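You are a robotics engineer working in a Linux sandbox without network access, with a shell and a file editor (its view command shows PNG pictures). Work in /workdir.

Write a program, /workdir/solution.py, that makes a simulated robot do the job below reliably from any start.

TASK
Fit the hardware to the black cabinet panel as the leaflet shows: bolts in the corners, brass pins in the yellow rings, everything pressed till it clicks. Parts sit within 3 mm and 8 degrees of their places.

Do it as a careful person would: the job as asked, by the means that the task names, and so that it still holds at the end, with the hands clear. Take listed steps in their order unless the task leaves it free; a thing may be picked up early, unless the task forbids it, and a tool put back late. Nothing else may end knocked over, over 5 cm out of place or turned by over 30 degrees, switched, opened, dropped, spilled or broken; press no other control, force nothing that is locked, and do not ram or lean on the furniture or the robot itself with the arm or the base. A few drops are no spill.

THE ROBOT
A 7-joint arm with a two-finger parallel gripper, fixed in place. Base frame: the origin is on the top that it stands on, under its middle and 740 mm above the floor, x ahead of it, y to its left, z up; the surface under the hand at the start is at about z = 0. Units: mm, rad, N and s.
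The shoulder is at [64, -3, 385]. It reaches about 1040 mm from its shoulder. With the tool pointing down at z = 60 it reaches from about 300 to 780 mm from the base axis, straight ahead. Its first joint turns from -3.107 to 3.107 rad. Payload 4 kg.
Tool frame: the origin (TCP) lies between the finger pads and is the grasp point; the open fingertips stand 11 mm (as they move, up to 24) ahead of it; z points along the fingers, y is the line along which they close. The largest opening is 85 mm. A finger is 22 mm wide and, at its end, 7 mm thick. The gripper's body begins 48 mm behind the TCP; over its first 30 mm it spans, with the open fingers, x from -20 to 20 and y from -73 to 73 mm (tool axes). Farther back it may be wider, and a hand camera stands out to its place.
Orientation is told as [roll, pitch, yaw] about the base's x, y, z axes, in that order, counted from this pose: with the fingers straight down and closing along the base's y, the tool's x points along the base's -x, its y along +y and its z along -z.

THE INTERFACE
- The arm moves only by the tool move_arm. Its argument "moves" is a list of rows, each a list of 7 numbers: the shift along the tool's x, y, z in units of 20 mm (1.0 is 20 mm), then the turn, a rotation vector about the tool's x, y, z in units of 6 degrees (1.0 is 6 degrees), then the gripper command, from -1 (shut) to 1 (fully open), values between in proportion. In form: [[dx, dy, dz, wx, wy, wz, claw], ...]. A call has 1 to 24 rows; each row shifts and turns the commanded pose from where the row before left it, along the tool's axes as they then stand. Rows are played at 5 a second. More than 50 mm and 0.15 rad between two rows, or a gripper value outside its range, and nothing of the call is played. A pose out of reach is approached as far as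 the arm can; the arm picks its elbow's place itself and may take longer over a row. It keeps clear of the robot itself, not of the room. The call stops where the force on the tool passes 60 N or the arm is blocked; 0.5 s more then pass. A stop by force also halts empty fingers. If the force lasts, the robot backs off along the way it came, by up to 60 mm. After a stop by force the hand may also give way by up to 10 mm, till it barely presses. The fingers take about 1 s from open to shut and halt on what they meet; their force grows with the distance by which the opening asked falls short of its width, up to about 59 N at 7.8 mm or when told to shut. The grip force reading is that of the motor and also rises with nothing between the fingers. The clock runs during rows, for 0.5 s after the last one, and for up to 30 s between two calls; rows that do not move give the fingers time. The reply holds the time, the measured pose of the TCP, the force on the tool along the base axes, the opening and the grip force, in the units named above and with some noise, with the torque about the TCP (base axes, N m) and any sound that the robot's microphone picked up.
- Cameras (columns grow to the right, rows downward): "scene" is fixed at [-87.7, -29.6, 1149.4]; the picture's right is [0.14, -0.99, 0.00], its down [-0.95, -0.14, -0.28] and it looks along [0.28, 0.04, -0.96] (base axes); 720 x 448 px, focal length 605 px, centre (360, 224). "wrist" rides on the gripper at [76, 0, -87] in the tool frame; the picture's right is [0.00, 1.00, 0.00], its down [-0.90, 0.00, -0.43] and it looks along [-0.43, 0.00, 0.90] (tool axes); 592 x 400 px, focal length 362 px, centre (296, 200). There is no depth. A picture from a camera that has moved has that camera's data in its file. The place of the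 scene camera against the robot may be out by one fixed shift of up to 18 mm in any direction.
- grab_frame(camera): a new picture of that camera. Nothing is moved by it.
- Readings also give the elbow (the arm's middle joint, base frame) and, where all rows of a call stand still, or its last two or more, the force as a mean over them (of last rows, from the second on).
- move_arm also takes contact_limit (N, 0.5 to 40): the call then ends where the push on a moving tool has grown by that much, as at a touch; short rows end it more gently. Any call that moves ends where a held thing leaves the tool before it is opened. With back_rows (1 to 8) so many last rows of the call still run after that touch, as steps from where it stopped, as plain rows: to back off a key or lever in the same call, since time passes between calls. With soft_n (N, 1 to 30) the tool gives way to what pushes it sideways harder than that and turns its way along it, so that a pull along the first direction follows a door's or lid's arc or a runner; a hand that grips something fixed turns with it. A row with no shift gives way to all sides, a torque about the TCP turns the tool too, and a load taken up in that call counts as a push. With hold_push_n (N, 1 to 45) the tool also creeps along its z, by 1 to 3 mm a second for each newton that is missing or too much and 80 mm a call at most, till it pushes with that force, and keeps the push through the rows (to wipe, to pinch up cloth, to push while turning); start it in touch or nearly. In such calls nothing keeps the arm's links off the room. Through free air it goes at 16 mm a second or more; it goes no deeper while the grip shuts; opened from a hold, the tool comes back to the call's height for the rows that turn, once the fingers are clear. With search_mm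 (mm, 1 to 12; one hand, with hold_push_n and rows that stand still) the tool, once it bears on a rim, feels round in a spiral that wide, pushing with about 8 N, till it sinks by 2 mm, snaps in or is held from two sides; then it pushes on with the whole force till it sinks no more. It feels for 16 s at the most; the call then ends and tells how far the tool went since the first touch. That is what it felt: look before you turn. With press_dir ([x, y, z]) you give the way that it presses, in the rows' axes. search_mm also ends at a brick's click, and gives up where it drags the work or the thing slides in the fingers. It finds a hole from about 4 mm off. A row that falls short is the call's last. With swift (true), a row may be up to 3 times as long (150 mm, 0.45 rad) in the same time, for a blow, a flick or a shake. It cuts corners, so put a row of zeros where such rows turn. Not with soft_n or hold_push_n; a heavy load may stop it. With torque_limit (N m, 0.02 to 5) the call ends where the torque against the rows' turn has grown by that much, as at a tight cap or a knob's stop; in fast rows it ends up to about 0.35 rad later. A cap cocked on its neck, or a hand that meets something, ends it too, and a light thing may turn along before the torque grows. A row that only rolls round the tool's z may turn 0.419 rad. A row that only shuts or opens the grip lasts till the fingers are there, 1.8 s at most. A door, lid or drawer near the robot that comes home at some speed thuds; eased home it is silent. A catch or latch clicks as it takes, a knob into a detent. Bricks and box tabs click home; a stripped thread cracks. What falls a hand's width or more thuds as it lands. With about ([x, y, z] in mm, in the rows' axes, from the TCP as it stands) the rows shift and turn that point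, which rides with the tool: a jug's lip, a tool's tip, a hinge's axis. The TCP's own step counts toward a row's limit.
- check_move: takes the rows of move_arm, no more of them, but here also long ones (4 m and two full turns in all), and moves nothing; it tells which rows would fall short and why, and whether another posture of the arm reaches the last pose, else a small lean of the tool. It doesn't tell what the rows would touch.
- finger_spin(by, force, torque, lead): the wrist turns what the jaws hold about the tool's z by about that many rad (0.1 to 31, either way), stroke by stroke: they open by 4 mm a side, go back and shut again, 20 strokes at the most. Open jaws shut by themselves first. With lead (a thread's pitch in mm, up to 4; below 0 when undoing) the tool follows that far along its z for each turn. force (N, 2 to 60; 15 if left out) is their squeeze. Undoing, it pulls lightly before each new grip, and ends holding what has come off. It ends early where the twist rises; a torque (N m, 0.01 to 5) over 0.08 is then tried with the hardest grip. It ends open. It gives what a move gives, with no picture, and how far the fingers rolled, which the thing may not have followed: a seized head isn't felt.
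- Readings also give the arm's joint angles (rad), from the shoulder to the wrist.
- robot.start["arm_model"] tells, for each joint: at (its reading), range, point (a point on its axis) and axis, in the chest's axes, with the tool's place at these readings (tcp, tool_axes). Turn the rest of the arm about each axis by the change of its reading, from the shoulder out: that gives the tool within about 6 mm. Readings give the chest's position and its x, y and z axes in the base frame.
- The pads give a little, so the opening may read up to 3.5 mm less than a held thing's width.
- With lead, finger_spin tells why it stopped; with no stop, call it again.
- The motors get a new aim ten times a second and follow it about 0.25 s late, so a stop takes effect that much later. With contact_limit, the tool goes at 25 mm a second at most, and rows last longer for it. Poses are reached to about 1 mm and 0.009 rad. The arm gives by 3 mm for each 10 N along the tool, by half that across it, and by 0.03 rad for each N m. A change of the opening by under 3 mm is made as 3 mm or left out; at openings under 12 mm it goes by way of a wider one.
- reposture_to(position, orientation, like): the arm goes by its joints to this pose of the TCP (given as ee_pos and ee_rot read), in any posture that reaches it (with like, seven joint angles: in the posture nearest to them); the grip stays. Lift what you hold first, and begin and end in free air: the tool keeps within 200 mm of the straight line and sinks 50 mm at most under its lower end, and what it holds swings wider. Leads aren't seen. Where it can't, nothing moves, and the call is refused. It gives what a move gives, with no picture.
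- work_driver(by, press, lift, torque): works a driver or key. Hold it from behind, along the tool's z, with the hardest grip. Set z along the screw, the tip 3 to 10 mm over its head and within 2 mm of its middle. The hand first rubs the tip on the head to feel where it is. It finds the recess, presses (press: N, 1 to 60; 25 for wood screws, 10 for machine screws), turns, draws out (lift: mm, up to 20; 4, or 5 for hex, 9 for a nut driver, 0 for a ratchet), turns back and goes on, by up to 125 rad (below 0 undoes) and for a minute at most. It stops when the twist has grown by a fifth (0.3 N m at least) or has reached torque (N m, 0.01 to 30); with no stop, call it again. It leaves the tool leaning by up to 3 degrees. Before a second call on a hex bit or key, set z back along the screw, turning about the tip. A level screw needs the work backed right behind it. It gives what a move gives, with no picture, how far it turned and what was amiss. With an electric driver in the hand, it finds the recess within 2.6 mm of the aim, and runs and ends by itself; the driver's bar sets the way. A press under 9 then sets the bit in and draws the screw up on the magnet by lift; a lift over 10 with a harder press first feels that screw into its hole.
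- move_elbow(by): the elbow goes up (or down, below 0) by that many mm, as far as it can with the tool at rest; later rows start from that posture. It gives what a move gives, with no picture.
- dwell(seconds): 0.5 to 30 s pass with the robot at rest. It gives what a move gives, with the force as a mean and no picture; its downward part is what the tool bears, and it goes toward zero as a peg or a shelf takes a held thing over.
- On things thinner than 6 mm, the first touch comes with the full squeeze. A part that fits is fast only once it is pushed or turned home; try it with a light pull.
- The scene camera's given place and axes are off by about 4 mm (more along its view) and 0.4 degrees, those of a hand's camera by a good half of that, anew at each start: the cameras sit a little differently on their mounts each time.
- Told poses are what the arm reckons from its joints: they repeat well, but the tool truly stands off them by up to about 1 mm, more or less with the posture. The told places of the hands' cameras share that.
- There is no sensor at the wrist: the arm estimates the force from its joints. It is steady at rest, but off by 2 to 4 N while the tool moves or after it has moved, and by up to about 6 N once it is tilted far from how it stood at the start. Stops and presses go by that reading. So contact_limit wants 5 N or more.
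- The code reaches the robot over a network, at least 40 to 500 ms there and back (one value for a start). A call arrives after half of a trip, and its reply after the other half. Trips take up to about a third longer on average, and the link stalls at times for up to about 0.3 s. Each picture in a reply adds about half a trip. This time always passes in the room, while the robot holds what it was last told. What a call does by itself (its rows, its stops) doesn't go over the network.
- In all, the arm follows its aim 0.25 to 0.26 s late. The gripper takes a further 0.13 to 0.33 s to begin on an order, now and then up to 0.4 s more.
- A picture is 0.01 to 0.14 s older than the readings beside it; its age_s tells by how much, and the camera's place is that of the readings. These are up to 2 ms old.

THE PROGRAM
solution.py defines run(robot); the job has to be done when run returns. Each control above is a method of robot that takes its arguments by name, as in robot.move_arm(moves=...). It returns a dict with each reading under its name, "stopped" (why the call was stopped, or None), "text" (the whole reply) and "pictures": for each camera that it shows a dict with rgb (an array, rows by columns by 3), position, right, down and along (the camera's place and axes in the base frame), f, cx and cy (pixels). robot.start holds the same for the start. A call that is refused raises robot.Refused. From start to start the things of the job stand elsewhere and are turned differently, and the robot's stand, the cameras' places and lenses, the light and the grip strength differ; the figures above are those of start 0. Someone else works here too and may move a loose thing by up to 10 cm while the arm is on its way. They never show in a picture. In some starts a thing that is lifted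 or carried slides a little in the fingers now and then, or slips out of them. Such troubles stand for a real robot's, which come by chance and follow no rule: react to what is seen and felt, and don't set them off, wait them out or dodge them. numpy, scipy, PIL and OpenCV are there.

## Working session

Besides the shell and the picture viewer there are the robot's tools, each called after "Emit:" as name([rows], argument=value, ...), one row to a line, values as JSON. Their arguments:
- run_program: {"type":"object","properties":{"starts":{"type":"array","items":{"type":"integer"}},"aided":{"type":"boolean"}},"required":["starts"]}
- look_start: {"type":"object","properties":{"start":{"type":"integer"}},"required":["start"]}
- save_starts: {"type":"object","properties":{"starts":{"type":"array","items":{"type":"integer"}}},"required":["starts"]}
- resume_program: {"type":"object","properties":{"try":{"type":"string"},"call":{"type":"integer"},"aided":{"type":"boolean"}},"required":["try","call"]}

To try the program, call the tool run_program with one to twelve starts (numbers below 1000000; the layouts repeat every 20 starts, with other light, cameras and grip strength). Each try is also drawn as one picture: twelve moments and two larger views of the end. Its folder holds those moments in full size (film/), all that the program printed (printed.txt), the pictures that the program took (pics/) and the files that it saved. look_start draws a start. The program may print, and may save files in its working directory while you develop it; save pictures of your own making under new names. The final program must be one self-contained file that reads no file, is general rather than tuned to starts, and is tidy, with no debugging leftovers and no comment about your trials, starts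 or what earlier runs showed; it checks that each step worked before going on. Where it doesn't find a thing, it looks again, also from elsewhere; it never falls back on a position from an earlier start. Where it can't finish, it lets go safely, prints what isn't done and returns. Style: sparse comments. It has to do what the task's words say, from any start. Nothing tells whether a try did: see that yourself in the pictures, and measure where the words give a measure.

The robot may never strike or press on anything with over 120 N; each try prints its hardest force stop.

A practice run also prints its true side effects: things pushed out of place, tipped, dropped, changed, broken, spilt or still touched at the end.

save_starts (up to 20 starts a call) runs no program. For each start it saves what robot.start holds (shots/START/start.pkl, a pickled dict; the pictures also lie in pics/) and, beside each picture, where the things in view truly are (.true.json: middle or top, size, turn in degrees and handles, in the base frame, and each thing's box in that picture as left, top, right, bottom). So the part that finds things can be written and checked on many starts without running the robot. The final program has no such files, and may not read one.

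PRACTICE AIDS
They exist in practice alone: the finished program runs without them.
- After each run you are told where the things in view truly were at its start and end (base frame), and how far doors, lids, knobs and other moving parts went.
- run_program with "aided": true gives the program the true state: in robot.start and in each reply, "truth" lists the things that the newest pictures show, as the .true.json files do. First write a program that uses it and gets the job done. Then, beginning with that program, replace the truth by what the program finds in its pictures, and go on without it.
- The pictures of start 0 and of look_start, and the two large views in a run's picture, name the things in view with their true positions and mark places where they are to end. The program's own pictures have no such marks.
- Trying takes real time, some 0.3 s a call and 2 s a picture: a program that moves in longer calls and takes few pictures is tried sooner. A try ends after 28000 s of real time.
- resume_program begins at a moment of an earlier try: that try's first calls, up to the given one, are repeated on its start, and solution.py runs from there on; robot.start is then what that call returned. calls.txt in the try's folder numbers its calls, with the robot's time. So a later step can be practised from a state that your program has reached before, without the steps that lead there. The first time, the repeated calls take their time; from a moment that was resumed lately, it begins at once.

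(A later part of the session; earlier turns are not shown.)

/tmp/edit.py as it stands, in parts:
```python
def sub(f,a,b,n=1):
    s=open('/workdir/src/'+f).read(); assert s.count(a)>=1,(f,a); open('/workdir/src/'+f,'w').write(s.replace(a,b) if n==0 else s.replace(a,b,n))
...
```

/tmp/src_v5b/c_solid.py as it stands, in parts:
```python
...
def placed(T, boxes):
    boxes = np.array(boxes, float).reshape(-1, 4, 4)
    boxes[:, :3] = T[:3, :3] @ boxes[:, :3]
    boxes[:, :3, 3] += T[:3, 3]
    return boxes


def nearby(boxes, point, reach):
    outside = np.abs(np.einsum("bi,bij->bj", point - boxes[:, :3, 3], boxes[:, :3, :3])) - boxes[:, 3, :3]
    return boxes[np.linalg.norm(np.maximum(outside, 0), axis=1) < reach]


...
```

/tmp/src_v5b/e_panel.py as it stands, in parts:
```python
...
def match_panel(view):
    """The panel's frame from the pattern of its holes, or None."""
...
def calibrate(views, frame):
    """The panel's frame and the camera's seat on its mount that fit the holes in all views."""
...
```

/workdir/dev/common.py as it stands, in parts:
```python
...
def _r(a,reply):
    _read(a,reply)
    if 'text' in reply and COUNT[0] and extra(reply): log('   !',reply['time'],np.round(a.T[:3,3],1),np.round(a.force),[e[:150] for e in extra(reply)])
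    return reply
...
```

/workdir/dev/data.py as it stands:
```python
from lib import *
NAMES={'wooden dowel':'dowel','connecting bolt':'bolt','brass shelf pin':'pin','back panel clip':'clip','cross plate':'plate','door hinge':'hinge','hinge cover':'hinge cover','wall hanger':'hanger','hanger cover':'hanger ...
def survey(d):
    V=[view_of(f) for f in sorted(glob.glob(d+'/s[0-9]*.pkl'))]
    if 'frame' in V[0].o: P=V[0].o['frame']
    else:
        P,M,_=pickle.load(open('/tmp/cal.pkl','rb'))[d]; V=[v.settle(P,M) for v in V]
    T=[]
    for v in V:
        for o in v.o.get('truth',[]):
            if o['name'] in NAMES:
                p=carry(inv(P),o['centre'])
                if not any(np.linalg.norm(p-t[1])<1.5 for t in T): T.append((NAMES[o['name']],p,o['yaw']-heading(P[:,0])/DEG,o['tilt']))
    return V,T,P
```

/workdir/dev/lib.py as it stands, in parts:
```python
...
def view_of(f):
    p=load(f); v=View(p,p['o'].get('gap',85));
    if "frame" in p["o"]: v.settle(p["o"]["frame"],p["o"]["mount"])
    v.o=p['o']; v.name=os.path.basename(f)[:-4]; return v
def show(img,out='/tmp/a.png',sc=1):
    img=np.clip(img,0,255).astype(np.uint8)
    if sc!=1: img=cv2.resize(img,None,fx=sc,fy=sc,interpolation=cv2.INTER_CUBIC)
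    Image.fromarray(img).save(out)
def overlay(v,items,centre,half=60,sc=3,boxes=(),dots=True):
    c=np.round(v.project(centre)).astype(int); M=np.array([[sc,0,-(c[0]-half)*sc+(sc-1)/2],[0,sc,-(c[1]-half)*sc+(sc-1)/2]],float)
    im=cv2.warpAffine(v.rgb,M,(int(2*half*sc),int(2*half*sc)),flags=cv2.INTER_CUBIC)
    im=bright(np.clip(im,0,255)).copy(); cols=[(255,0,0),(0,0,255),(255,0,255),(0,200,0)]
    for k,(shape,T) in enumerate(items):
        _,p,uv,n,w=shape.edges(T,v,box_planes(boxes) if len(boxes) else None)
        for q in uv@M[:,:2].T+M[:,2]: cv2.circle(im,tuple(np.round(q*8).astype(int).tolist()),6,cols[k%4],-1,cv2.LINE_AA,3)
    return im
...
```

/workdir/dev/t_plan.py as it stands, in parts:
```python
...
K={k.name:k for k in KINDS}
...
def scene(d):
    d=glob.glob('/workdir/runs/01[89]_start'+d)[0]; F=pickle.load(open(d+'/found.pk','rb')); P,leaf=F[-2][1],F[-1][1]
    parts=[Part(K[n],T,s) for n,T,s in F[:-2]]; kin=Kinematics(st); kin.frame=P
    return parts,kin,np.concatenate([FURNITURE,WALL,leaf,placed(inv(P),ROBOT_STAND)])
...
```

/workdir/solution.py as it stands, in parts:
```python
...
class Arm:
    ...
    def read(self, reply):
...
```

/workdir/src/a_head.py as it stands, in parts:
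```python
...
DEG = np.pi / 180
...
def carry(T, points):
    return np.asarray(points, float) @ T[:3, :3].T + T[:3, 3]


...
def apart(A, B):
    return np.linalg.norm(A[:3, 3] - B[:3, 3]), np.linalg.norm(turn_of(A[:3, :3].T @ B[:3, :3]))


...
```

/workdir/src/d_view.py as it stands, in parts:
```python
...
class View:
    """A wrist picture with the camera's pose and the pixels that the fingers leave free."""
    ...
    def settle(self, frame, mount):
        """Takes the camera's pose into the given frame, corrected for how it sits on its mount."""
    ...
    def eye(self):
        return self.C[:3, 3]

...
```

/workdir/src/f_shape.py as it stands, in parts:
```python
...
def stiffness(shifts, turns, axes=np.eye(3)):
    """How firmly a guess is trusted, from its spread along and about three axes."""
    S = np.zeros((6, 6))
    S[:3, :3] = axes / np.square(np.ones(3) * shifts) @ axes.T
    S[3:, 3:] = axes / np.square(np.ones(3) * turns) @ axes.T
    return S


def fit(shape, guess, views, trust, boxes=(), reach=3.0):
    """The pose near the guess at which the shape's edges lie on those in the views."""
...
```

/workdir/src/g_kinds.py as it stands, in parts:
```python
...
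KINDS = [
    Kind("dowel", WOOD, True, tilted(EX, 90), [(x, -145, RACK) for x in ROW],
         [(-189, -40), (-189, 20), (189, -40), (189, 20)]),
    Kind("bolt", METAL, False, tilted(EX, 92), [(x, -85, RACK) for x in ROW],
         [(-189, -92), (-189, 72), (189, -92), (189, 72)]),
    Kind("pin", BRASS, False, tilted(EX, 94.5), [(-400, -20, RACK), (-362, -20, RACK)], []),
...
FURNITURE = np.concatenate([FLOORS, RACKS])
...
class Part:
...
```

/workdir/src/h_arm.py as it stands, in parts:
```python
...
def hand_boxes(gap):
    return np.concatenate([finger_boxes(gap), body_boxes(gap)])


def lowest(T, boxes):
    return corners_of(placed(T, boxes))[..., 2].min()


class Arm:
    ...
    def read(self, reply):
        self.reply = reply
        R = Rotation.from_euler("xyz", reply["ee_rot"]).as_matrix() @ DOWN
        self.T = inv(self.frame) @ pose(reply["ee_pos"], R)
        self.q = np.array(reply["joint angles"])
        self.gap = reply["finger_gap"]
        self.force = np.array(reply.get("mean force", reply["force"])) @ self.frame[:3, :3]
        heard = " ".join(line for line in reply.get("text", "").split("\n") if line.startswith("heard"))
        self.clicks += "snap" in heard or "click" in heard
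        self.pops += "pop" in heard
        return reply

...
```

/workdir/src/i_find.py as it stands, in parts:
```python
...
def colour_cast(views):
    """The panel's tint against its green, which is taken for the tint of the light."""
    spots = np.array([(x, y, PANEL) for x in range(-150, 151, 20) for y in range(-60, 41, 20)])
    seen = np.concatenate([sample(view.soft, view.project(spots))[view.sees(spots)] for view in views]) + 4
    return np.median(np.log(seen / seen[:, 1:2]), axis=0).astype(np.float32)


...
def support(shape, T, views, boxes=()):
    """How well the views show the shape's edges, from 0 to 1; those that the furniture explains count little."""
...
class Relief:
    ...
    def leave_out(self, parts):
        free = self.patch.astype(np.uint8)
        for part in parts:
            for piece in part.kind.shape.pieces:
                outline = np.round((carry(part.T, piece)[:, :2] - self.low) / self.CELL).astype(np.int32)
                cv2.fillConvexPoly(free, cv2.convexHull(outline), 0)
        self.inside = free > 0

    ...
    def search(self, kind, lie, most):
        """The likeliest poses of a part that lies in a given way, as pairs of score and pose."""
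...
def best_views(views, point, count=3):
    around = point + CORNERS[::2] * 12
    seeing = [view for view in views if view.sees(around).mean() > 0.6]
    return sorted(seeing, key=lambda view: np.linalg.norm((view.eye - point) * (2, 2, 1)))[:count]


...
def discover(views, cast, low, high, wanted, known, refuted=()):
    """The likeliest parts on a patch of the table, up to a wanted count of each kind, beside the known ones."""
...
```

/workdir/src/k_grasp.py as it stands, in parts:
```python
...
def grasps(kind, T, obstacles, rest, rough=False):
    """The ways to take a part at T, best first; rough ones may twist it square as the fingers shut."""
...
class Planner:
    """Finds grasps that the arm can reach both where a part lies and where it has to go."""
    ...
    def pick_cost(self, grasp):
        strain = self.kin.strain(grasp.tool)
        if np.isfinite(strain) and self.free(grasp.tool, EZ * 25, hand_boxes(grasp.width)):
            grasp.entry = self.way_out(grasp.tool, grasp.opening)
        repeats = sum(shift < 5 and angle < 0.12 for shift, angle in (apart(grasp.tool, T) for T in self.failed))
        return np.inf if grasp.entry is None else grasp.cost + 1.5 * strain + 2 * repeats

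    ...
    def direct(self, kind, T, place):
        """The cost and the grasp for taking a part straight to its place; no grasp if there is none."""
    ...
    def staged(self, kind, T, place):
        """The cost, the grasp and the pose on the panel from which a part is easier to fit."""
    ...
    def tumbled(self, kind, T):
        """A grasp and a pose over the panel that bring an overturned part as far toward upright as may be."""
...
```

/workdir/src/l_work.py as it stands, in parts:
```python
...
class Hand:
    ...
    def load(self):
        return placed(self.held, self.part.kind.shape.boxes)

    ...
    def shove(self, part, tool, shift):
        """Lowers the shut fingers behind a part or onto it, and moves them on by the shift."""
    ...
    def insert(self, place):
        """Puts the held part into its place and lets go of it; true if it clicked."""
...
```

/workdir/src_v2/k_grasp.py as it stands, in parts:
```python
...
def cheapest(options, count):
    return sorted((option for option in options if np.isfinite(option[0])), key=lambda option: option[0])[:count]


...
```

```bash
cd /workdir/dev; cat > t_lost.py <<'E'
from t_route import *
def case(run,ns,kind,p,upto,extra=()):
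    d=f'/workdir/runs/026_start{run}'; V0=[view_of(f'{d}/c{n:03d}.pkl') for n in range(1,6)]; cast=colour_cast(V0)
    V=[view_of(f'{d}/c{n:03d}.pkl') for n in ns]; known=[Part(k,T) for k in KINDS[:upto] for T in k.places]+list(extra); t=time.time()
    F=discover(V,cast,np.array(p)-170,np.array(p)+170,{K[kind]:1},known)
    print(run,kind,[(q.middle,'%.2f'%q.score,'%.0f'%(np.arccos(q.T[2,2])/DEG)) for q in F],'%.0fs'%(time.time()-t))
    o=V[0].o; n=int(run)%20; parts,kin,fixed=scene(str(200+n)); kin.frame=o['frame']
    for q in F:
        pl=Planner(kin,np.concatenate([fixed]+[k.boxes for k in known])); c,g=pl.direct(q.kind,q.T,q.kind.places[0]); s=pl.staged(q.kind,q.T,q.kind.places[0]); tb=pl.tumbled(q.kind,q.T)
        print('  direct',c,'staged',s[0],'tumbled',tb[0] and (tb[0].cost,tb[0].width),'shove',pl.shove(q,0) is not None)
case('314',range(236,240),'hinge',(156,-43),5)
case('314',(299,300),'hinge',(190,-73),5)
case('314',range(448,452),'hanger',(-301,82),7,[Part(K['hanger cover'],K['hanger cover'].homes[0])])
case('314',(452,453),'hanger',(-301,82),7,[Part(K['hanger cover'],K['hanger cover'].homes[0])])
case('319',range(212,217),'plate',(397,-270),4)
E
python t_lost.py; cat both.sh; sh both.sh t_search.py 2>&1 | cut -c1-220
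```

```text
314 hinge [(array([279.51, -28.88,  28.64]), '0.55', '0')] 0s
  direct 1.4420568685811719 staged 2.077298864443023 tumbled (np.float64(1.309701033505238), np.float64(18.0)) shove True
314 hinge [(array([193.02, -73.39,  46.72]), '0.68', '73')] 3s
  direct inf staged inf tumbled (np.float64(2.6635642362469003), np.float64(18.0)) shove True
314 hanger [(array([-281.04,   92.55,   52.39]), '0.69', '42')] 12s
  direct 2.9755453751139567 staged 2.3078530377542887 tumbled (np.float64(1.648732511580788), np.float64(36.0)) shove True
314 hanger [(array([-281.17,   92.76,   52.19]), '0.69', '42')] 11s
  direct 2.9683500782662144 staged 2.30838893629741 tumbled (np.float64(1.6482285742982614), np.float64(36.0)) shove True
319 plate [(array([ 378.09, -364.2 ,   10.53]), '0.69', '31')] 3s
  direct 4.550308965781558 staged 4.297344081892211 tumbled (np.float64(2.3176305552000787), np.float64(50.4)) shove True
export OMP_NUM_THREADS=1; (python3 $1 200 201 202 203 204 205 206 207 208 209 > /tmp/o1 2>&1 &  python3 $1 210 211 212 213 214 215 216 217 218 219 > /tmp/o2 2>&1; wait); cat /tmp/o1 /tmp/o2
200 | hanger F0.70[-413.  104.   29.] | hanger cover F0.74[-280.   76.   26.] 33s
201 | pin 0.39 t94/94, 39s
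202 | dowel 0.67 t98/90, | pin MISS[-295.  159.    5.] F0.40[-291.  152.    6.] | hinge 0.49 t18/17, 37s
203 24s
204 21s
205 | hanger cover F0.81[-280.   75.   26.] 22s
206 | pin 0.39 t95/94, 20s
207 | pin 0.42 t94/94, | plate 0.54 t10/0, 34s
208 | dowel 0.50 t90/90, | pin 0.43 t31/30, 0.40 t94/94, 26s
209 | pin 0.42 t94/94, | plate 0.43 t47/46, 68s
210 23s
211 24s
212 | pin 0.38 t95/94, 0.46 t94/94, 27s
213 16s
214 | pin 0.49 t94/94, 26s
215 | dowel 0.48 t90/90, 56s
216 | pin 0.48 t94/94, 21s
217 27s
218 | pin 0.50 t94/94, 32s
219 | dowel MISS[-429.  -11.   19.] 0.48 t90/90, F0.58[ -34. -169.   30.] | plate 0.49 t51/51, | hanger cover F0.66[-280.   76.   26.] 62s
```

```bash
cd /workdir/dev; sh both.sh t_plan.py 2>&1 | sed 's/ do:.*pl:/ pl:/' | cut -c1-200
```

```text
200 pl: 2.5 4.7(1,-30)>4.9 hi: 2.8 >2.5 hico: 2.0 2.6 ha: 1.6 hac: 1.4 36s
201 pl: 2.4 5.0(33,-20)>6.6 hi: 1.6 4.1 hico: 1.8 2.6 ha: 1.6 hac: 1.4 35s
202 pl: 3.0 5.0(33,-20)>4.7 hi: >2.5 3.4 hico: 2.5 2.5 ha: 1.6 hac: 1.4 43s
203 pl: 3.9(-40,-40) 2.0 hi: 2.0 1.4 hico: 2.6 1.7 ha: 1.6 hac: 1.4 28s
204 pl: 2.5 3.4(-10,-30) hi: 1.8 2.0 hico: 2.0 2.7 ha: 1.6 hac: 1.4 38s
205 pl: 2.4 3.4(-30,-30) hi: 1.8 >2.6 hico: 2.0 2.5 ha: 1.6 hac: 1.4 33s
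206 pl: 2.5 4.7(1,-30)>5.8 hi: 1.5 2.1 hico: 1.8 2.5 ha: 1.6 hac: 1.4 33s
207 pl: 2.1 4.5 hi: 1.5 6.4(-56,-40)>2.5 hico: 1.7 2.5 ha: 1.6 hac: 1.4 36s
208 pl: 3.9(-40,-40) >5.6 hi: >2.5 4.6>2.9 hico: 2.5 1.8 ha: 1.8(-30,0) hac: 1.5 36s
209 pl: 5.7(-29,-40)>3.7 5.6(-51,-20)>5.0 hi: 1.4 >2.7 hico: 1.7 2.6 ha: >3.2 hac: 1.4 47s
210 pl: 3.9(-40,-40) 2.4 hi: 2.0 1.5 hico: 2.5 1.7 ha: 1.6 hac: 1.5 30s
211 pl: 3.9(-40,-40) 4.4 hi: 1.9 1.5 hico: 2.6 1.7 ha: 1.6 hac: 1.4 32s
212 pl: 3.9(-40,-40) 2.2 hi: 2.0 1.4 hico: 2.6 1.7 ha: 1.6 hac: 1.4 35s
213 pl: 2.4 4.5 hi: 1.8 2.0 hico: 2.0 2.6 ha: 3.0 hac: 1.4 46s
214 pl: 2.0 3.7(-27,-30) hi: 1.4 3.0(-33,-40) hico: 1.7 2.7 ha: 1.6 hac: 1.4 37s
215 pl: 3.4(35,-20) 3.9(36,-30) hi: 1.4 2.0 hico: 1.7 2.6 ha: >3.1 hac: 1.4 33s
216 pl: 3.9(-40,-40) 2.1 hi: 2.0 1.5 hico: 2.5 1.8 ha: 2.2(-36,-10) hac: 1.4 32s
217 pl: 4.4 2.0 hi: 2.0 2.0 hico: 2.5 1.7 ha: 1.5 hac: 1.4 31s
218 pl: 6.3(51,20)>3.7 5.6(-51,-20)>5.0 hi: 1.4 >2.8 hico: 1.7 2.6 ha: 1.5 hac: 1.4 41s
219 pl: 2.8 4.6(36,-20)>4.6 hi: 2.1 3.2(-47,-30) hico: 2.4 2.6 ha: 1.8 hac: 1.4 32s
```

```bash
cd /workdir; du -sh runs/* | sort -h | tail -8; rm -rf runs/02[2-6]_*/pics; rm -f runs/02[2-5]_*/*.pkl runs/02[2-5]_*/*.ov; mkdir -p /tmp/keep; for s in 302 308 309 312 314 319; do mkdir -p /tmp/keep/$s; mv runs/026_start$s/*.pkl runs/026_start$s/*.ov /tmp/keep/$s/; done; rm -rf src_v1 src_v2; cp -r src src_v6; python dev/tidy.py; python -c "import ast;ast.parse(open('solution.py').read())"; wc -l solution.py; grep -n 'log(\|keep(\|sh(arm\|\.name)' solution.py | head; du -sh runs
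```

```text
17M	runs/019_start218
17M	runs/019_start219
550M	runs/026_start302
612M	runs/026_start312
627M	runs/026_start319
643M	runs/026_start314
822M	runs/026_start309
825M	runs/026_start308
undefined set()
unused set()
attributes never read {'reply'}
2305 lines; longest 132
2304 solution.py
1014:    return np.median(np.log(seen / seen[:, 1:2]), axis=0).astype(np.float32)
1232:                light = np.log(sample(view.soft[..., 1], view.project(line)) + 10)
419M	runs
```

```bash
cd /workdir; cat dev/tidy.py; awk 'length>125 {print FILENAME": "FNR": "length}' solution.py | wc -l; awk 'length>125' solution.py
```

```text
import glob,re,ast,builtins
src=''.join(open(f).read() for f in sorted(glob.glob('/workdir/src/[a-z]_*.py')))
out=[l for l in src.split('\n') if not re.match(r'\s*(log|sh|keep)\(',l) and not l.strip().startswith('guess=arm.T@self.held')]
text='\n'.join(out).replace('''except self.robot.Refused as refusal:
            return False''','''except self.robot.Refused:
            return False''')
open('/workdir/solution.py','w').write(text); tree=ast.parse(text)
stored={n.id for n in ast.walk(tree) if isinstance(n,ast.Name) and isinstance(n.ctx,ast.Store)}|{n.name for n in ast.walk(tree) if isinstance(n,(ast.FunctionDef,ast.ClassDef,ast.ExceptHandler))}|{n.arg for n in ast.walk(tree) if isinstance(n,ast.arg)}|{(a.asname or a.name) for n in ast.walk(tree) if isinstance(n,(ast.Import,ast.ImportFrom)) for a in n.names}
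loaded={n.id for n in ast.walk(tree) if isinstance(n,ast.Name) and isinstance(n.ctx,ast.Load)}; attrs={n.attr for n in ast.walk(tree) if isinstance(n,ast.Attribute) and isinstance(n.ctx,ast.Load)}
print('undefined',loaded-stored-set(dir(builtins))); print('unused',stored-loaded-attrs-{'_',None,'__init__','run'})
print('attributes never read',{n.attr for n in ast.walk(tree) if isinstance(n,ast.Attribute) and isinstance(n.ctx,ast.Store)}-attrs)
for f in ast.walk(tree):
    if isinstance(f,ast.FunctionDef):
        s={n.id for n in ast.walk(f) if isinstance(n,ast.Name) and isinstance(n.ctx,ast.Store)}|{a.arg for a in f.args.args}
        u=s-{n.id for n in ast.walk(f) if isinstance(n,ast.Name) and isinstance(n.ctx,ast.Load)}-{'_','self'}
        if u: print('unused in',f.name,u)
print(len(out),'lines; longest',max(map(len,out)))
5
                    for x0, x1, y0, y1 in ((200, 209, 102, 130), (173, 209, 130, 139), (0, 25, 130, 139), (200, 209, 0, 25))])
            relief.leave_out([part for part in known + found if count < 700 or part.kind.round or kind.round or part.kind is kind])
            guesses = [guess for lie in kind.lies + kind.all_lies * unusual for guess in relief.search(kind, lie, 25 + count // 10)]
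        return cheapest([(self.pick_cost(grasp), grasp) for grasp in grasps(kind, T, self.obstacles, rest, rough)[:40]], count)
        bottom = min(lowest(tool, hand_boxes(arm.gap + 7)), carry(tool @ self.held, self.part.kind.shape.corners)[:, 2].min())
```

```bash
cd /workdir; cat > /tmp/e4.py <<'E'
import sys; sys.path.insert(0,'/workdir/dev')
from edit import *
sub('g_kinds.py','''                    for x0, x1, y0, y1 in ((200, 209, 102, 130), (173, 209, 130, 139), (0, 25, 130, 139), (200, 209, 0, 25))])''',
'''                    for x0, x1, y0, y1 in ((200, 209, 102, 130), (173, 209, 130, 139),
                                           (0, 25, 130, 139), (200, 209, 0, 25))])''')
sub('i_find.py','''            relief.leave_out([part for part in known + found if count < 700 or part.kind.round or kind.round or part.kind is kind])
            guesses = [guess for lie in kind.lies + kind.all_lies * unusual for guess in relief.search(kind, lie, 25 + count // 10)]
''','''            piled = count > 50 and not kind.round
            relief.leave_out([part for part in known + found if not piled or part.kind.round or part.kind is kind])
            lies = kind.lies + kind.all_lies * unusual
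            guesses = [guess for lie in lies for guess in relief.search(kind, lie, 25 + count // 10)]
''')
sub('k_grasp.py','''        return cheapest([(self.pick_cost(grasp), grasp) for grasp in grasps(kind, T, self.obstacles, rest, rough)[:40]], count)''',
'''        options = grasps(kind, T, self.obstacles, rest, rough)[:40]
        return cheapest([(self.pick_cost(grasp), grasp) for grasp in options], count)''')
sub('l_work.py','''        bottom = min(lowest(tool, hand_boxes(arm.gap + 7)), carry(tool @ self.held, self.part.kind.shape.corners)[:, 2].min())''',
'''        bottom = min(lowest(tool, hand_boxes(arm.gap + 7)), *carry(tool @ self.held, self.part.kind.shape.corners)[:, 2])''')
sub('h_arm.py','''        self.reply = reply
''','')
E
python /tmp/e4.py; sed -i 's/^    _read(a,reply)$/    _read(a,reply); a.reply=reply/' dev/common.py; grep -n '_read' dev/common.py; python dev/tidy.py; rm -rf src_v6; cp -r src src_v6; cd dev; OMP_NUM_THREADS=1 python t_search.py 203
```

```text
21:_read=Arm.read
23:    _read(a,reply); a.reply=reply
undefined set()
unused set()
attributes never read set()
2308 lines; longest 125
203 35s
```

Emit:
run_program(starts=[400,401,403,404,405,406])

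```text
start 400: the program ran to its end; ended at 2074 s after 1183 calls; force stops 3, the hardest at 60 N; side effects: none; picture: runs/027_start400/film.png
truly, at the start (base frame, mm): wooden dowel middle [307.0, 508.0, 19.0], turned 25.0 degrees; wooden dowel middle [356.0, 405.0, 19.0], turned -33.0 degrees; wooden dowel middle [185.0, 375.0, 30.0], turned -90.0 degrees; wooden dowel middle [338.0, 363.0, 19.0], turned -30.0 degrees; connecting bolt middle [245.0, 465.0, 39.0], turned -90.0 degrees; connecting bolt middle [245.0, 420.0, 39.0], turned -90.0 degrees; connecting bolt middle [245.0, 375.0, 39.0], turned -90.0 degrees; connecting bolt middle [245.0, 330.0, 39.0], turned -90.0 degrees; brass shelf pin middle [348.0, 473.0, 20.0], turned -19.0 degrees; brass shelf pin middle [397.0, 406.0, 20.0], turned 53.0 degrees; back panel clip middle [310.0, 385.0, 31.0], turned -90.0 degrees; back panel clip middle [345.0, 314.0, 22.0], turned -105.0 degrees; cross plate middle [169.0, -269.0, 25.0], turned -174.0 degrees; door hinge middle [290.0, -406.0, 11.0], turned 63.0 degrees; hinge cover middle [423.0, -210.0, 32.0], turned -90.0 degrees; hinge cover middle [423.0, -310.0, 32.0], turned -90.0 degrees
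truly, at the end (base frame, mm): wooden dowel middle [290.0, -119.0, 36.0], turned -19.0 degrees; wooden dowel middle [350.0, 259.0, 36.0], turned -105.0 degrees; wooden dowel middle [290.0, 259.0, 36.0], turned -80.0 degrees; wooden dowel middle [350.0, -119.0, 36.0], turned -70.0 degrees; connecting bolt middle [238.0, -119.0, 45.0], turned -179.0 degrees; connecting bolt middle [402.0, -119.0, 45.0], turned -180.0 degrees; connecting bolt middle [402.0, 259.0, 46.0], turned -150.0 degrees; connecting bolt middle [238.0, 259.0, 45.0], turned -105.0 degrees; brass shelf pin middle [237.0, 70.0, 36.0], turned 1.0 degrees; brass shelf pin middle [396.0, 70.0, 36.0], turned 40.0 degrees; back panel clip middle [428.0, 180.0, 37.0], turned 90.0 degrees; back panel clip middle [428.0, 15.0, 37.0], turned 90.0 degrees; cross plate middle [237.0, 192.0, 33.0], turned 90.0 degrees; cross plate middle [237.0, -52.0, 33.0], turned -90.0 degrees; door hinge middle [208.0, -53.0, 43.0], turned -90.0 degrees; door hinge middle [208.0, 191.0, 43.0], turned -90.0 degrees
clip: the part has slipped out
All parts are fitted.

start 401: the program ran to its end; ended at 2029 s after 1398 calls; force stops 3, the hardest at 60 N; side effects: none; picture: runs/027_start401/film.png
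truly, at the start (base frame, mm): wooden dowel middle [505.0, 266.0, 19.0], turned -49.0 degrees; wooden dowel middle [431.0, 170.0, 30.0], turned -135.0 degrees; wooden dowel middle [400.0, 138.0, 30.0], turned -135.0 degrees; connecting bolt middle [537.0, 191.0, 39.0], turned -135.0 degrees; connecting bolt middle [506.0, 159.0, 39.0], turned -135.0 degrees; connecting bolt middle [474.0, 127.0, 39.0], turned -135.0 degrees; connecting bolt middle [442.0, 95.0, 39.0], turned -135.0 degrees; brass shelf pin middle [578.0, 202.0, 20.0], turned 125.0 degrees; back panel clip middle [505.0, 15.0, 22.0], turned 120.0 degrees; back panel clip middle [486.0, 48.0, 31.0], turned -135.0 degrees; cross plate middle [18.0, -244.0, 27.0], turned -135.0 degrees; cross plate middle [-72.0, -264.0, 17.0], turned 169.0 degrees; door hinge middle [-132.0, -358.0, 11.0], turned 25.0 degrees; door hinge middle [-15.0, -453.0, 19.0], turned -69.0 degrees; hinge cover middle [186.0, -412.0, 32.0], turned -135.0 degrees; hinge cover middle [115.0, -483.0, 32.0], turned -135.0 degrees
truly, at the end (base frame, mm): wooden dowel middle [199.0, -297.0, 36.0], turned 91.0 degrees; wooden dowel middle [156.0, -254.0, 37.0], turned -90.0 degrees; connecting bolt middle [387.0, 50.0, 45.0], turned -92.0 degrees; connecting bolt middle [235.0, -333.0, 45.0], turned 104.0 degrees; connecting bolt middle [503.0, -66.0, 46.0], turned 70.0 degrees; connecting bolt middle [120.0, -218.0, 45.0], turned 150.0 degrees; brass shelf pin middle [365.0, -196.0, 37.0], turned 0.0 degrees; back panel clip middle [349.0, -257.0, 37.0], turned -135.0 degrees; back panel clip middle [465.0, -141.0, 37.0], turned -135.0 degrees; cross plate middle [339.0, 3.0, 33.0], turned -135.0 degrees; cross plate middle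 [166.0, -170.0, 33.0], turned -135.0 degrees; door hinge middle [146.0, -149.0, 43.0], turned -135.0 degrees; door hinge middle [318.0, 23.0, 43.0], turned -135.0 degrees; hinge cover middle [166.0, -170.0, 56.0], turned -135.0 degrees; hinge cover middle [339.0, 3.0, 56.0], turned 45.0 degrees; wall hanger middle [285.0, -307.0, 37.0], turned -136.0 degrees
bolt: the part has slipped out
bolt: the part has slipped out
bolt: the arm did not arrive
bolt: the part has slipped out
pin: the part has slipped out
clip: the part has slipped out
clip: the part has slipped out
plate: the part has shifted in the fingers
All parts are fitted.

start 403: the program ran to its end; ended at 1592 s after 1074 calls; force stops 3, the hardest at 60 N; side effects: none; picture: runs/027_start403/film.png
truly, at the start (base frame, mm): wooden dowel middle [237.0, 298.0, 19.0], turned -57.0 degrees; wooden dowel middle [213.0, 295.0, 19.0], turned 13.0 degrees; wooden dowel middle [383.0, 100.0, 19.0], turned 44.0 degrees; connecting bolt middle [245.0, 265.0, 39.0], turned -90.0 degrees; connecting bolt middle [245.0, 220.0, 39.0], turned -90.0 degrees; brass shelf pin middle [463.0, 120.0, 20.0], turned -72.0 degrees; brass shelf pin middle [119.0, 275.0, 5.0], turned 157.0 degrees; back panel clip middle [310.0, 185.0, 31.0], turned -90.0 degrees; cross plate middle [185.0, -410.0, 27.0], turned -90.0 degrees; cross plate middle [93.0, -541.0, 10.0], turned 52.0 degrees; door hinge middle [301.0, -410.0, 28.0], turned -90.0 degrees; door hinge middle [271.0, -546.0, 26.0], turned 47.0 degrees; hinge cover middle [423.0, -410.0, 32.0], turned -90.0 degrees; hinge cover middle [423.0, -510.0, 32.0], turned -90.0 degrees; wall hanger middle [448.0, 264.0, 29.0], turned 141.0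 degrees; hanger cover middle [405.0, 150.0, 25.0], turned -90.0 degrees
truly, at the end (base frame, mm): connecting bolt middle [238.0, 59.0, 46.0], turned -149.0 degrees; brass shelf pin middle [237.0, -130.0, 36.0], turned -43.0 degrees; brass shelf pin middle [396.0, -130.0, 36.0], turned 106.0 degrees; back panel clip middle [428.0, -20.0, 37.0], turned -90.0 degrees; back panel clip middle [428.0, -185.0, 37.0], turned -90.0 degrees; cross plate middle [237.0, -8.0, 33.0], turned -90.0 degrees; cross plate middle [237.0, -252.0, 33.0], turned -90.0 degrees; door hinge middle [208.0, -8.0, 43.0], turned -90.0 degrees; door hinge middle [208.0, -252.0, 43.0], turned -90.0 degrees; hinge cover middle [237.0, -252.0, 56.0], turned -90.0 degrees; hinge cover middle [237.0, -8.0, 56.0], turned 90.0 degrees; hanger cover middle [396.0, -265.0, 43.0], turned -90.0 degrees; cabinet panel middle [330.0, -130.0, 24.0], turned -90.0 degrees; hardware kit board middle [305.0, -130.0, 15.0], turned -90.0 degrees; hardware leaflet middle [590.0, -183.0, 133.0], turned -90.0 degrees
All parts are fitted.

start 404: the program ran to its end; ended at 1868 s after 1137 calls; force stops 0; side effects: none; picture: runs/027_start404/film.png
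truly, at the start (base frame, mm): wooden dowel middle [359.0, 393.0, 19.0], turned 34.0 degrees; wooden dowel middle [464.0, 339.0, 19.0], turned -59.0 degrees; wooden dowel middle [352.0, 337.0, 19.0], turned -106.0 degrees; wooden dowel middle [325.0, 299.0, 19.0], turned -51.0 degrees; connecting bolt middle [245.0, 465.0, 39.0], turned -90.0 degrees; connecting bolt middle [245.0, 420.0, 39.0], turned -90.0 degrees; connecting bolt middle [245.0, 375.0, 39.0], turned -90.0 degrees; connecting bolt middle [245.0, 330.0, 39.0], turned -90.0 degrees; brass shelf pin middle [239.0, 506.0, 20.0], turned 163.0 degrees; brass shelf pin middle [192.0, 529.0, 5.0], turned 161.0 degrees; back panel clip middle [310.0, 385.0, 31.0], turned -90.0 degrees; back panel clip middle [369.0, 309.0, 22.0], turned -4.0 degrees; door hinge middle [301.0, -210.0, 28.0], turned -90.0 degrees; door hinge middle [301.0, -310.0, 28.0], turned -90.0 degrees; hinge cover middle [423.0, -210.0, 32.0], turned -90.0 degrees; hinge cover middle [423.0, -310.0, 32.0], turned -90.0 degrees
truly, at the end (base frame, mm): wooden dowel middle [290.0, 259.0, 36.0], turned -73.0 degrees; connecting bolt middle [238.0, -119.0, 46.0], turned -150.0 degrees; connecting bolt middle [402.0, -119.0, 45.0], turned 150.0 degrees; connecting bolt middle [402.0, 259.0, 46.0], turned -75.0 degrees; connecting bolt middle [238.0, 259.0, 46.0], turned 125.0 degrees; brass shelf pin middle [237.0, 70.0, 37.0], turned 30.0 degrees; back panel clip middle [428.0, 180.0, 37.0], turned -90.0 degrees; back panel clip middle [428.0, 15.0, 37.0], turned -90.0 degrees; cross plate middle [237.0, 192.0, 33.0], turned 90.0 degrees; cross plate middle [237.0, -52.0, 33.0], turned -90.0 degrees; door hinge middle [208.0,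 192.0, 43.0], turned -90.0 degrees; door hinge middle [208.0, -52.0, 43.0], turned -90.0 degrees; hinge cover middle [237.0, -52.0, 56.0], turned -89.0 degrees; hinge cover middle [237.0, 192.0, 56.0], turned -90.0 degrees; wall hanger middle [418.0, -65.0, 37.0], turned -90.0 degrees; hanger cover middle [396.0, -65.0, 43.0], turned -90.0 degrees
All parts are fitted.

start 405: the program ran to its end; ended at 1678 s after 1200 calls; force stops 1, the hardest at 60 N; side effects: none; picture: runs/027_start405/film.png
truly, at the start (base frame, mm): wooden dowel middle [438.0, 443.0, 19.0], turned -11.0 degrees; wooden dowel middle [185.0, 375.0, 30.0], turned -90.0 degrees; connecting bolt middle [245.0, 465.0, 39.0], turned -90.0 degrees; connecting bolt middle [245.0, 420.0, 39.0], turned -90.0 degrees; connecting bolt middle [245.0, 375.0, 39.0], turned -90.0 degrees; connecting bolt middle [245.0, 330.0, 39.0], turned -90.0 degrees; brass shelf pin middle [383.0, 418.0, 20.0], turned 69.0 degrees; brass shelf pin middle [459.0, 349.0, 20.0], turned -101.0 degrees; back panel clip middle [310.0, 385.0, 31.0], turned -90.0 degrees; back panel clip middle [349.0, 373.0, 22.0], turned -101.0 degrees; cross plate middle [185.0, -210.0, 27.0], turned -90.0 degrees; cross plate middle [145.0, -323.0, 25.0], turned 83.0 degrees; door hinge middle [263.0, -207.0, 26.0], turned -173.0 degrees; door hinge middle [276.0, -371.0, 20.0], turned 21.0 degrees; hinge cover middle [423.0, -210.0, 32.0], turned -90.0 degrees; hinge cover middle [423.0, -310.0, 32.0], turned -90.0 degrees
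truly, at the end (base frame, mm): wooden dowel middle [290.0, -119.0, 36.0], turned -109.0 degrees; wooden dowel middle [350.0, 259.0, 36.0], turned 30.0 degrees; wooden dowel middle [290.0, 259.0, 36.0], turned -165.0 degrees; wooden dowel middle [350.0, -119.0, 36.0], turned -30.0 degrees; connecting bolt middle [238.0, -119.0, 46.0], turned 180.0 degrees; connecting bolt middle [402.0, -119.0, 46.0], turned 105.0 degrees; connecting bolt middle [238.0, 259.0, 45.0], turned 105.0 degrees; connecting bolt middle [402.0, 259.0, 45.0], turned 150.0 degrees; brass shelf pin middle [237.0, 70.0, 36.0], turned 8.0 degrees; brass shelf pin middle [396.0, 70.0, 36.0], turned 30.0 degrees; back panel clip middle [428.0, 180.0, 37.0], turned -90.0 degrees; back panel clip middle [428.0, 15.0, 37.0], turned -90.0 degrees; cross plate middle [237.0, 192.0, 33.0], turned 90.0 degrees; cross plate middle [237.0, -52.0, 33.0], turned 90.0 degrees; door hinge middle [208.0, 192.0, 43.0], turned -90.0 degrees; door hinge middle [208.0, -52.0, 43.0], turned -90.0 degrees
dowel: the fingers did not find the part
All parts are fitted.

start 406: the program ran to its end; ended at 1835 s after 1256 calls; force stops 2, the hardest at 60 N; side effects: none; picture: runs/027_start406/film.png
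truly, at the start (base frame, mm): wooden dowel middle [659.0, 128.0, 19.0], turned -86.0 degrees; wooden dowel middle [645.0, 107.0, 19.0], turned -6.0 degrees; wooden dowel middle [549.0, 46.0, 19.0], turned -147.0 degrees; brass shelf pin middle [635.0, 147.0, 20.0], turned -63.0 degrees; brass shelf pin middle [614.0, 119.0, 20.0], turned -72.0 degrees; back panel clip middle [527.0, 88.0, 31.0], turned -135.0 degrees; back panel clip middle [486.0, 48.0, 31.0], turned -135.0 degrees; cross plate middle [18.0, -244.0, 27.0], turned -135.0 degrees; cross plate middle [-110.0, -284.0, 10.0], turned 69.0 degrees; door hinge middle [100.0, -326.0, 28.0], turned -135.0 degrees; hinge cover middle [186.0, -412.0, 32.0], turned -135.0 degrees; hinge cover middle [115.0, -483.0, 32.0], turned -135.0 degrees; wall hanger middle [704.0, 93.0, 29.0], turned -55.0 degrees; hanger cover middle [569.0, -4.0, 25.0], turned -135.0 degrees; hardware leaflet middle [471.0, -371.0, 133.0], turned -136.0 degrees; cabinet panel middle [318.0, -148.0, 24.0], turned -135.0 degrees
truly, at the end (base frame, mm): wooden dowel middle [156.0, -254.0, 37.0], turned -90.0 degrees; wooden dowel middle [199.0, -297.0, 36.0], turned 121.0 degrees; connecting bolt middle [120.0, -218.0, 46.0], turned 134.0 degrees; connecting bolt middle [235.0, -333.0, 45.0], turned -121.0 degrees; back panel clip middle [465.0, -140.0, 37.0], turned 45.0 degrees; back panel clip middle [349.0, -257.0, 37.0], turned 45.0 degrees; cross plate middle [339.0, 3.0, 33.0], turned 45.0 degrees; cross plate middle [166.0, -170.0, 33.0], turned 45.0 degrees; door hinge middle [318.0, 24.0, 43.0], turned -135.0 degrees; door hinge middle [146.0, -149.0, 43.0], turned -135.0 degrees; hinge cover middle [339.0, 3.0, 56.0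], turned -135.0 degrees; hinge cover middle [166.0, -170.0, 56.0], turned -135.0 degrees; wall hanger middle [285.0, -306.0, 37.0], turned -135.0 degrees; hanger cover middle [270.0, -291.0, 43.0], turned -135.0 degrees; hardware leaflet middle [471.0, -371.0, 133.0], turned -136.0 degrees; cabinet panel middle [318.0, -149.0, 24.0], turned -135.0 degrees
All parts are fitted.
```

```bash
cd /workdir; ls runs/027_start400 runs/027_start400/film; ls runs/027_start400/pics | tail -4; python -c "
from PIL import Image
print(Image.open('runs/027_start400/film.png').size)
import glob
for f in sorted(glob.glob('runs/027_start400/film/*.png')): print(f,Image.open(f).size)" | tail -5; cat runs/027_start401/printed.txt
```

```text
runs/027_start400:
calls.txt
film
film.png
pics
printed.txt
solution.py

runs/027_start400/film:
00_0s.png
01_54s.png
02_132s.png
03_205s.png
04_319s.png
05_500s.png
06_765s.png
07_945s.png
08_1163s.png
09_1436s.png
10_1771s.png
11_2074s.png
993_wrist.json
993_wrist.png
999_wrist.json
999_wrist.png
runs/027_start400/film/07_945s.png (640, 400)
runs/027_start400/film/08_1163s.png (640, 400)
runs/027_start400/film/09_1436s.png (640, 400)
runs/027_start400/film/10_1771s.png (640, 400)
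runs/027_start400/film/11_2074s.png (640, 400)
bolt: the part has slipped out
bolt: the part has slipped out
bolt: the arm did not arrive
bolt: the part has slipped out
pin: the part has slipped out
clip: the part has slipped out
clip: the part has slipped out
plate: the part has shifted in the fingers
All parts are fitted.
```

View /workdir/runs/027_start401/film.png

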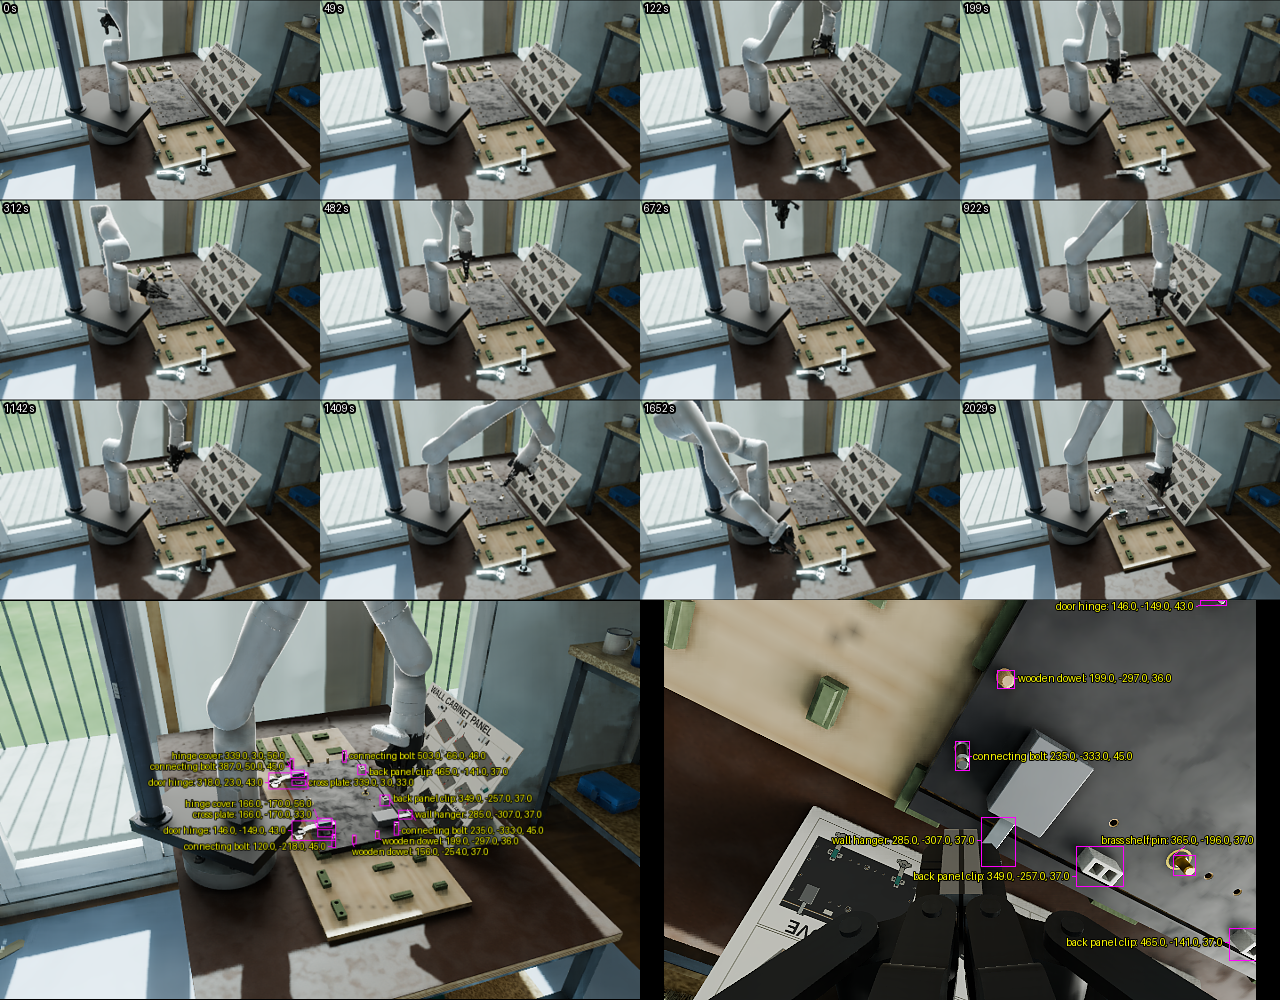

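```bash
cd /workdir; cat runs/027_start400/pics/999_wrist.json | head -c 600; echo; sed -n 1,200p src/e_panel.py | grep -n 'def \|HOLES' ; cat > dev/verify.py <<'E'
from lib import *
import json
def pic(f,gap=85):
    j=json.load(open(f[:-4]+'.json')); j['rgb']=np.array(Image.open(f).convert('RGB'))
    v=View(j,gap); v.name=os.path.basename(f); return v
rows=[]
for d in sorted(sum((glob.glob('/workdir/runs/'+a) for a in sys.argv[1:]),[])):
    F=sorted(glob.glob(d+'/pics/*_wrist.png'),key=lambda f:int(os.path.basename(f).split('_')[0]))
    for k in range(0,7):
        v=pic(F[k]); frame=match_panel(v) if v.eye[2]>400 else None
        if frame is not None: break
    V=[v]+[pic(f) for f in F[k+1:k+6]]; frame,mount=calibrate(V,frame); cast=colour_cast([v.settle(frame,mount) for v in V])
    last=[pic(f).settle(frame,mount) for f in F[-14:]]
    k=max(i for i in range(len(last)-5) if all(200<v.eye[2]<250 for v in last[i:i+6])); V=last[k:k+6]
    line=f'{d[-3:]} after survey {len(last)-k-6} views;'; crops=[]; worst=[0,0,0,1]
    for kind in KINDS:
        for place in kind.places:
            mid=carry(place,kind.shape.middle); W=best_views(V,mid); others=np.concatenate([placed(T,o.shape.boxes) for o in KINDS for T in o.places if o is not kind]+[FURNITURE]); sc=nearby(others,mid,70)
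            if kind.name!='hanger':
                T=fit(kind.shape,place,W,stiffness((0.8,0.8,2),0.05),sc,2.5); off=carry(T,kind.shape.middle)-mid; s=support(kind.shape,T,W,sc)
                worst=[max(worst[0],np.hypot(*off[:2])),max(worst[1],off[2]),max(worst[2],apart(T,place)[1]/DEG),min(worst[3],s)]
                if np.hypot(*off[:2])>2 or off[2]>2 or s<0.4: line+=' %s%s s%.2f'%(kind.name,off.round(1),s)
            if kind.name not in ('plate','hinge cover','hanger'):
                v=W[0]; half=int((kind.shape.radius+6)*v.f/np.linalg.norm(v.eye-mid)); crops.append(cv2.resize(overlay(v,[],mid,half,3),(104,104),interpolation=cv2.INTER_AREA))
    print(line,'| worst xy %.1f z %.1f deg %.1f support %.2f'%tuple(worst),flush=True); rows.append(np.hstack(crops))
show(np.vstack(rows))
E
python dev/verify.py '027_*'
```

```text
{"position": [222.9, -158.9, 209.4], "right": [0.7007, 0.7011, -0.1322], "down": [0.676, -0.5933, 0.4371], "along": [0.228, -0.3956, -0.8897], "f": 362.2, "cx": 296.0, "cy": 200.0, "age_s": 0.127}
7:HOLES = np.array([(x, y, 2.5) for y in (-93, 66) for x in (-64, -32, 0, 32, 64)]
11:HOLE_TOPS = np.column_stack([HOLES[:, :2], np.full(len(HOLES), PANEL)])
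14:def hole_spots(view):
29:def match_panel(view):
31:    spots, holes = hole_spots(view) @ (1, 1j), HOLES[:, :2] @ (1, 1j)
57:def find_holes(view, reach):
65:    for k, (top, radius) in enumerate(zip(HOLE_TOPS, HOLES[:, 2])):
93:def ringed_holes(views):
98:    def glow(top):
106:def calibrate(views, frame):
113:        def unpack(x):
116:        def misses(x):
400 after survey 0 views; | worst xy 1.3 z 1.5 deg 6.3 support 0.51
401 after survey 0 views; plate[0.3 0.2 2.1] s0.65 | worst xy 0.9 z 2.1 deg 6.4 support 0.57
403 after survey 0 views; dowel[-0.2 -0.4  2.2] s0.71 | worst xy 0.7 z 2.2 deg 2.1 support 0.58
404 after survey 0 views; | worst xy 0.8 z 1.9 deg 4.7 support 0.58
405 after survey 0 views; hinge cover[-0.4  0.4  2.4] s0.75 | worst xy 1.4 z 2.4 deg 4.5 support 0.55
406 after survey 0 views; | worst xy 1.0 z 1.8 deg 5.7 support 0.59
```

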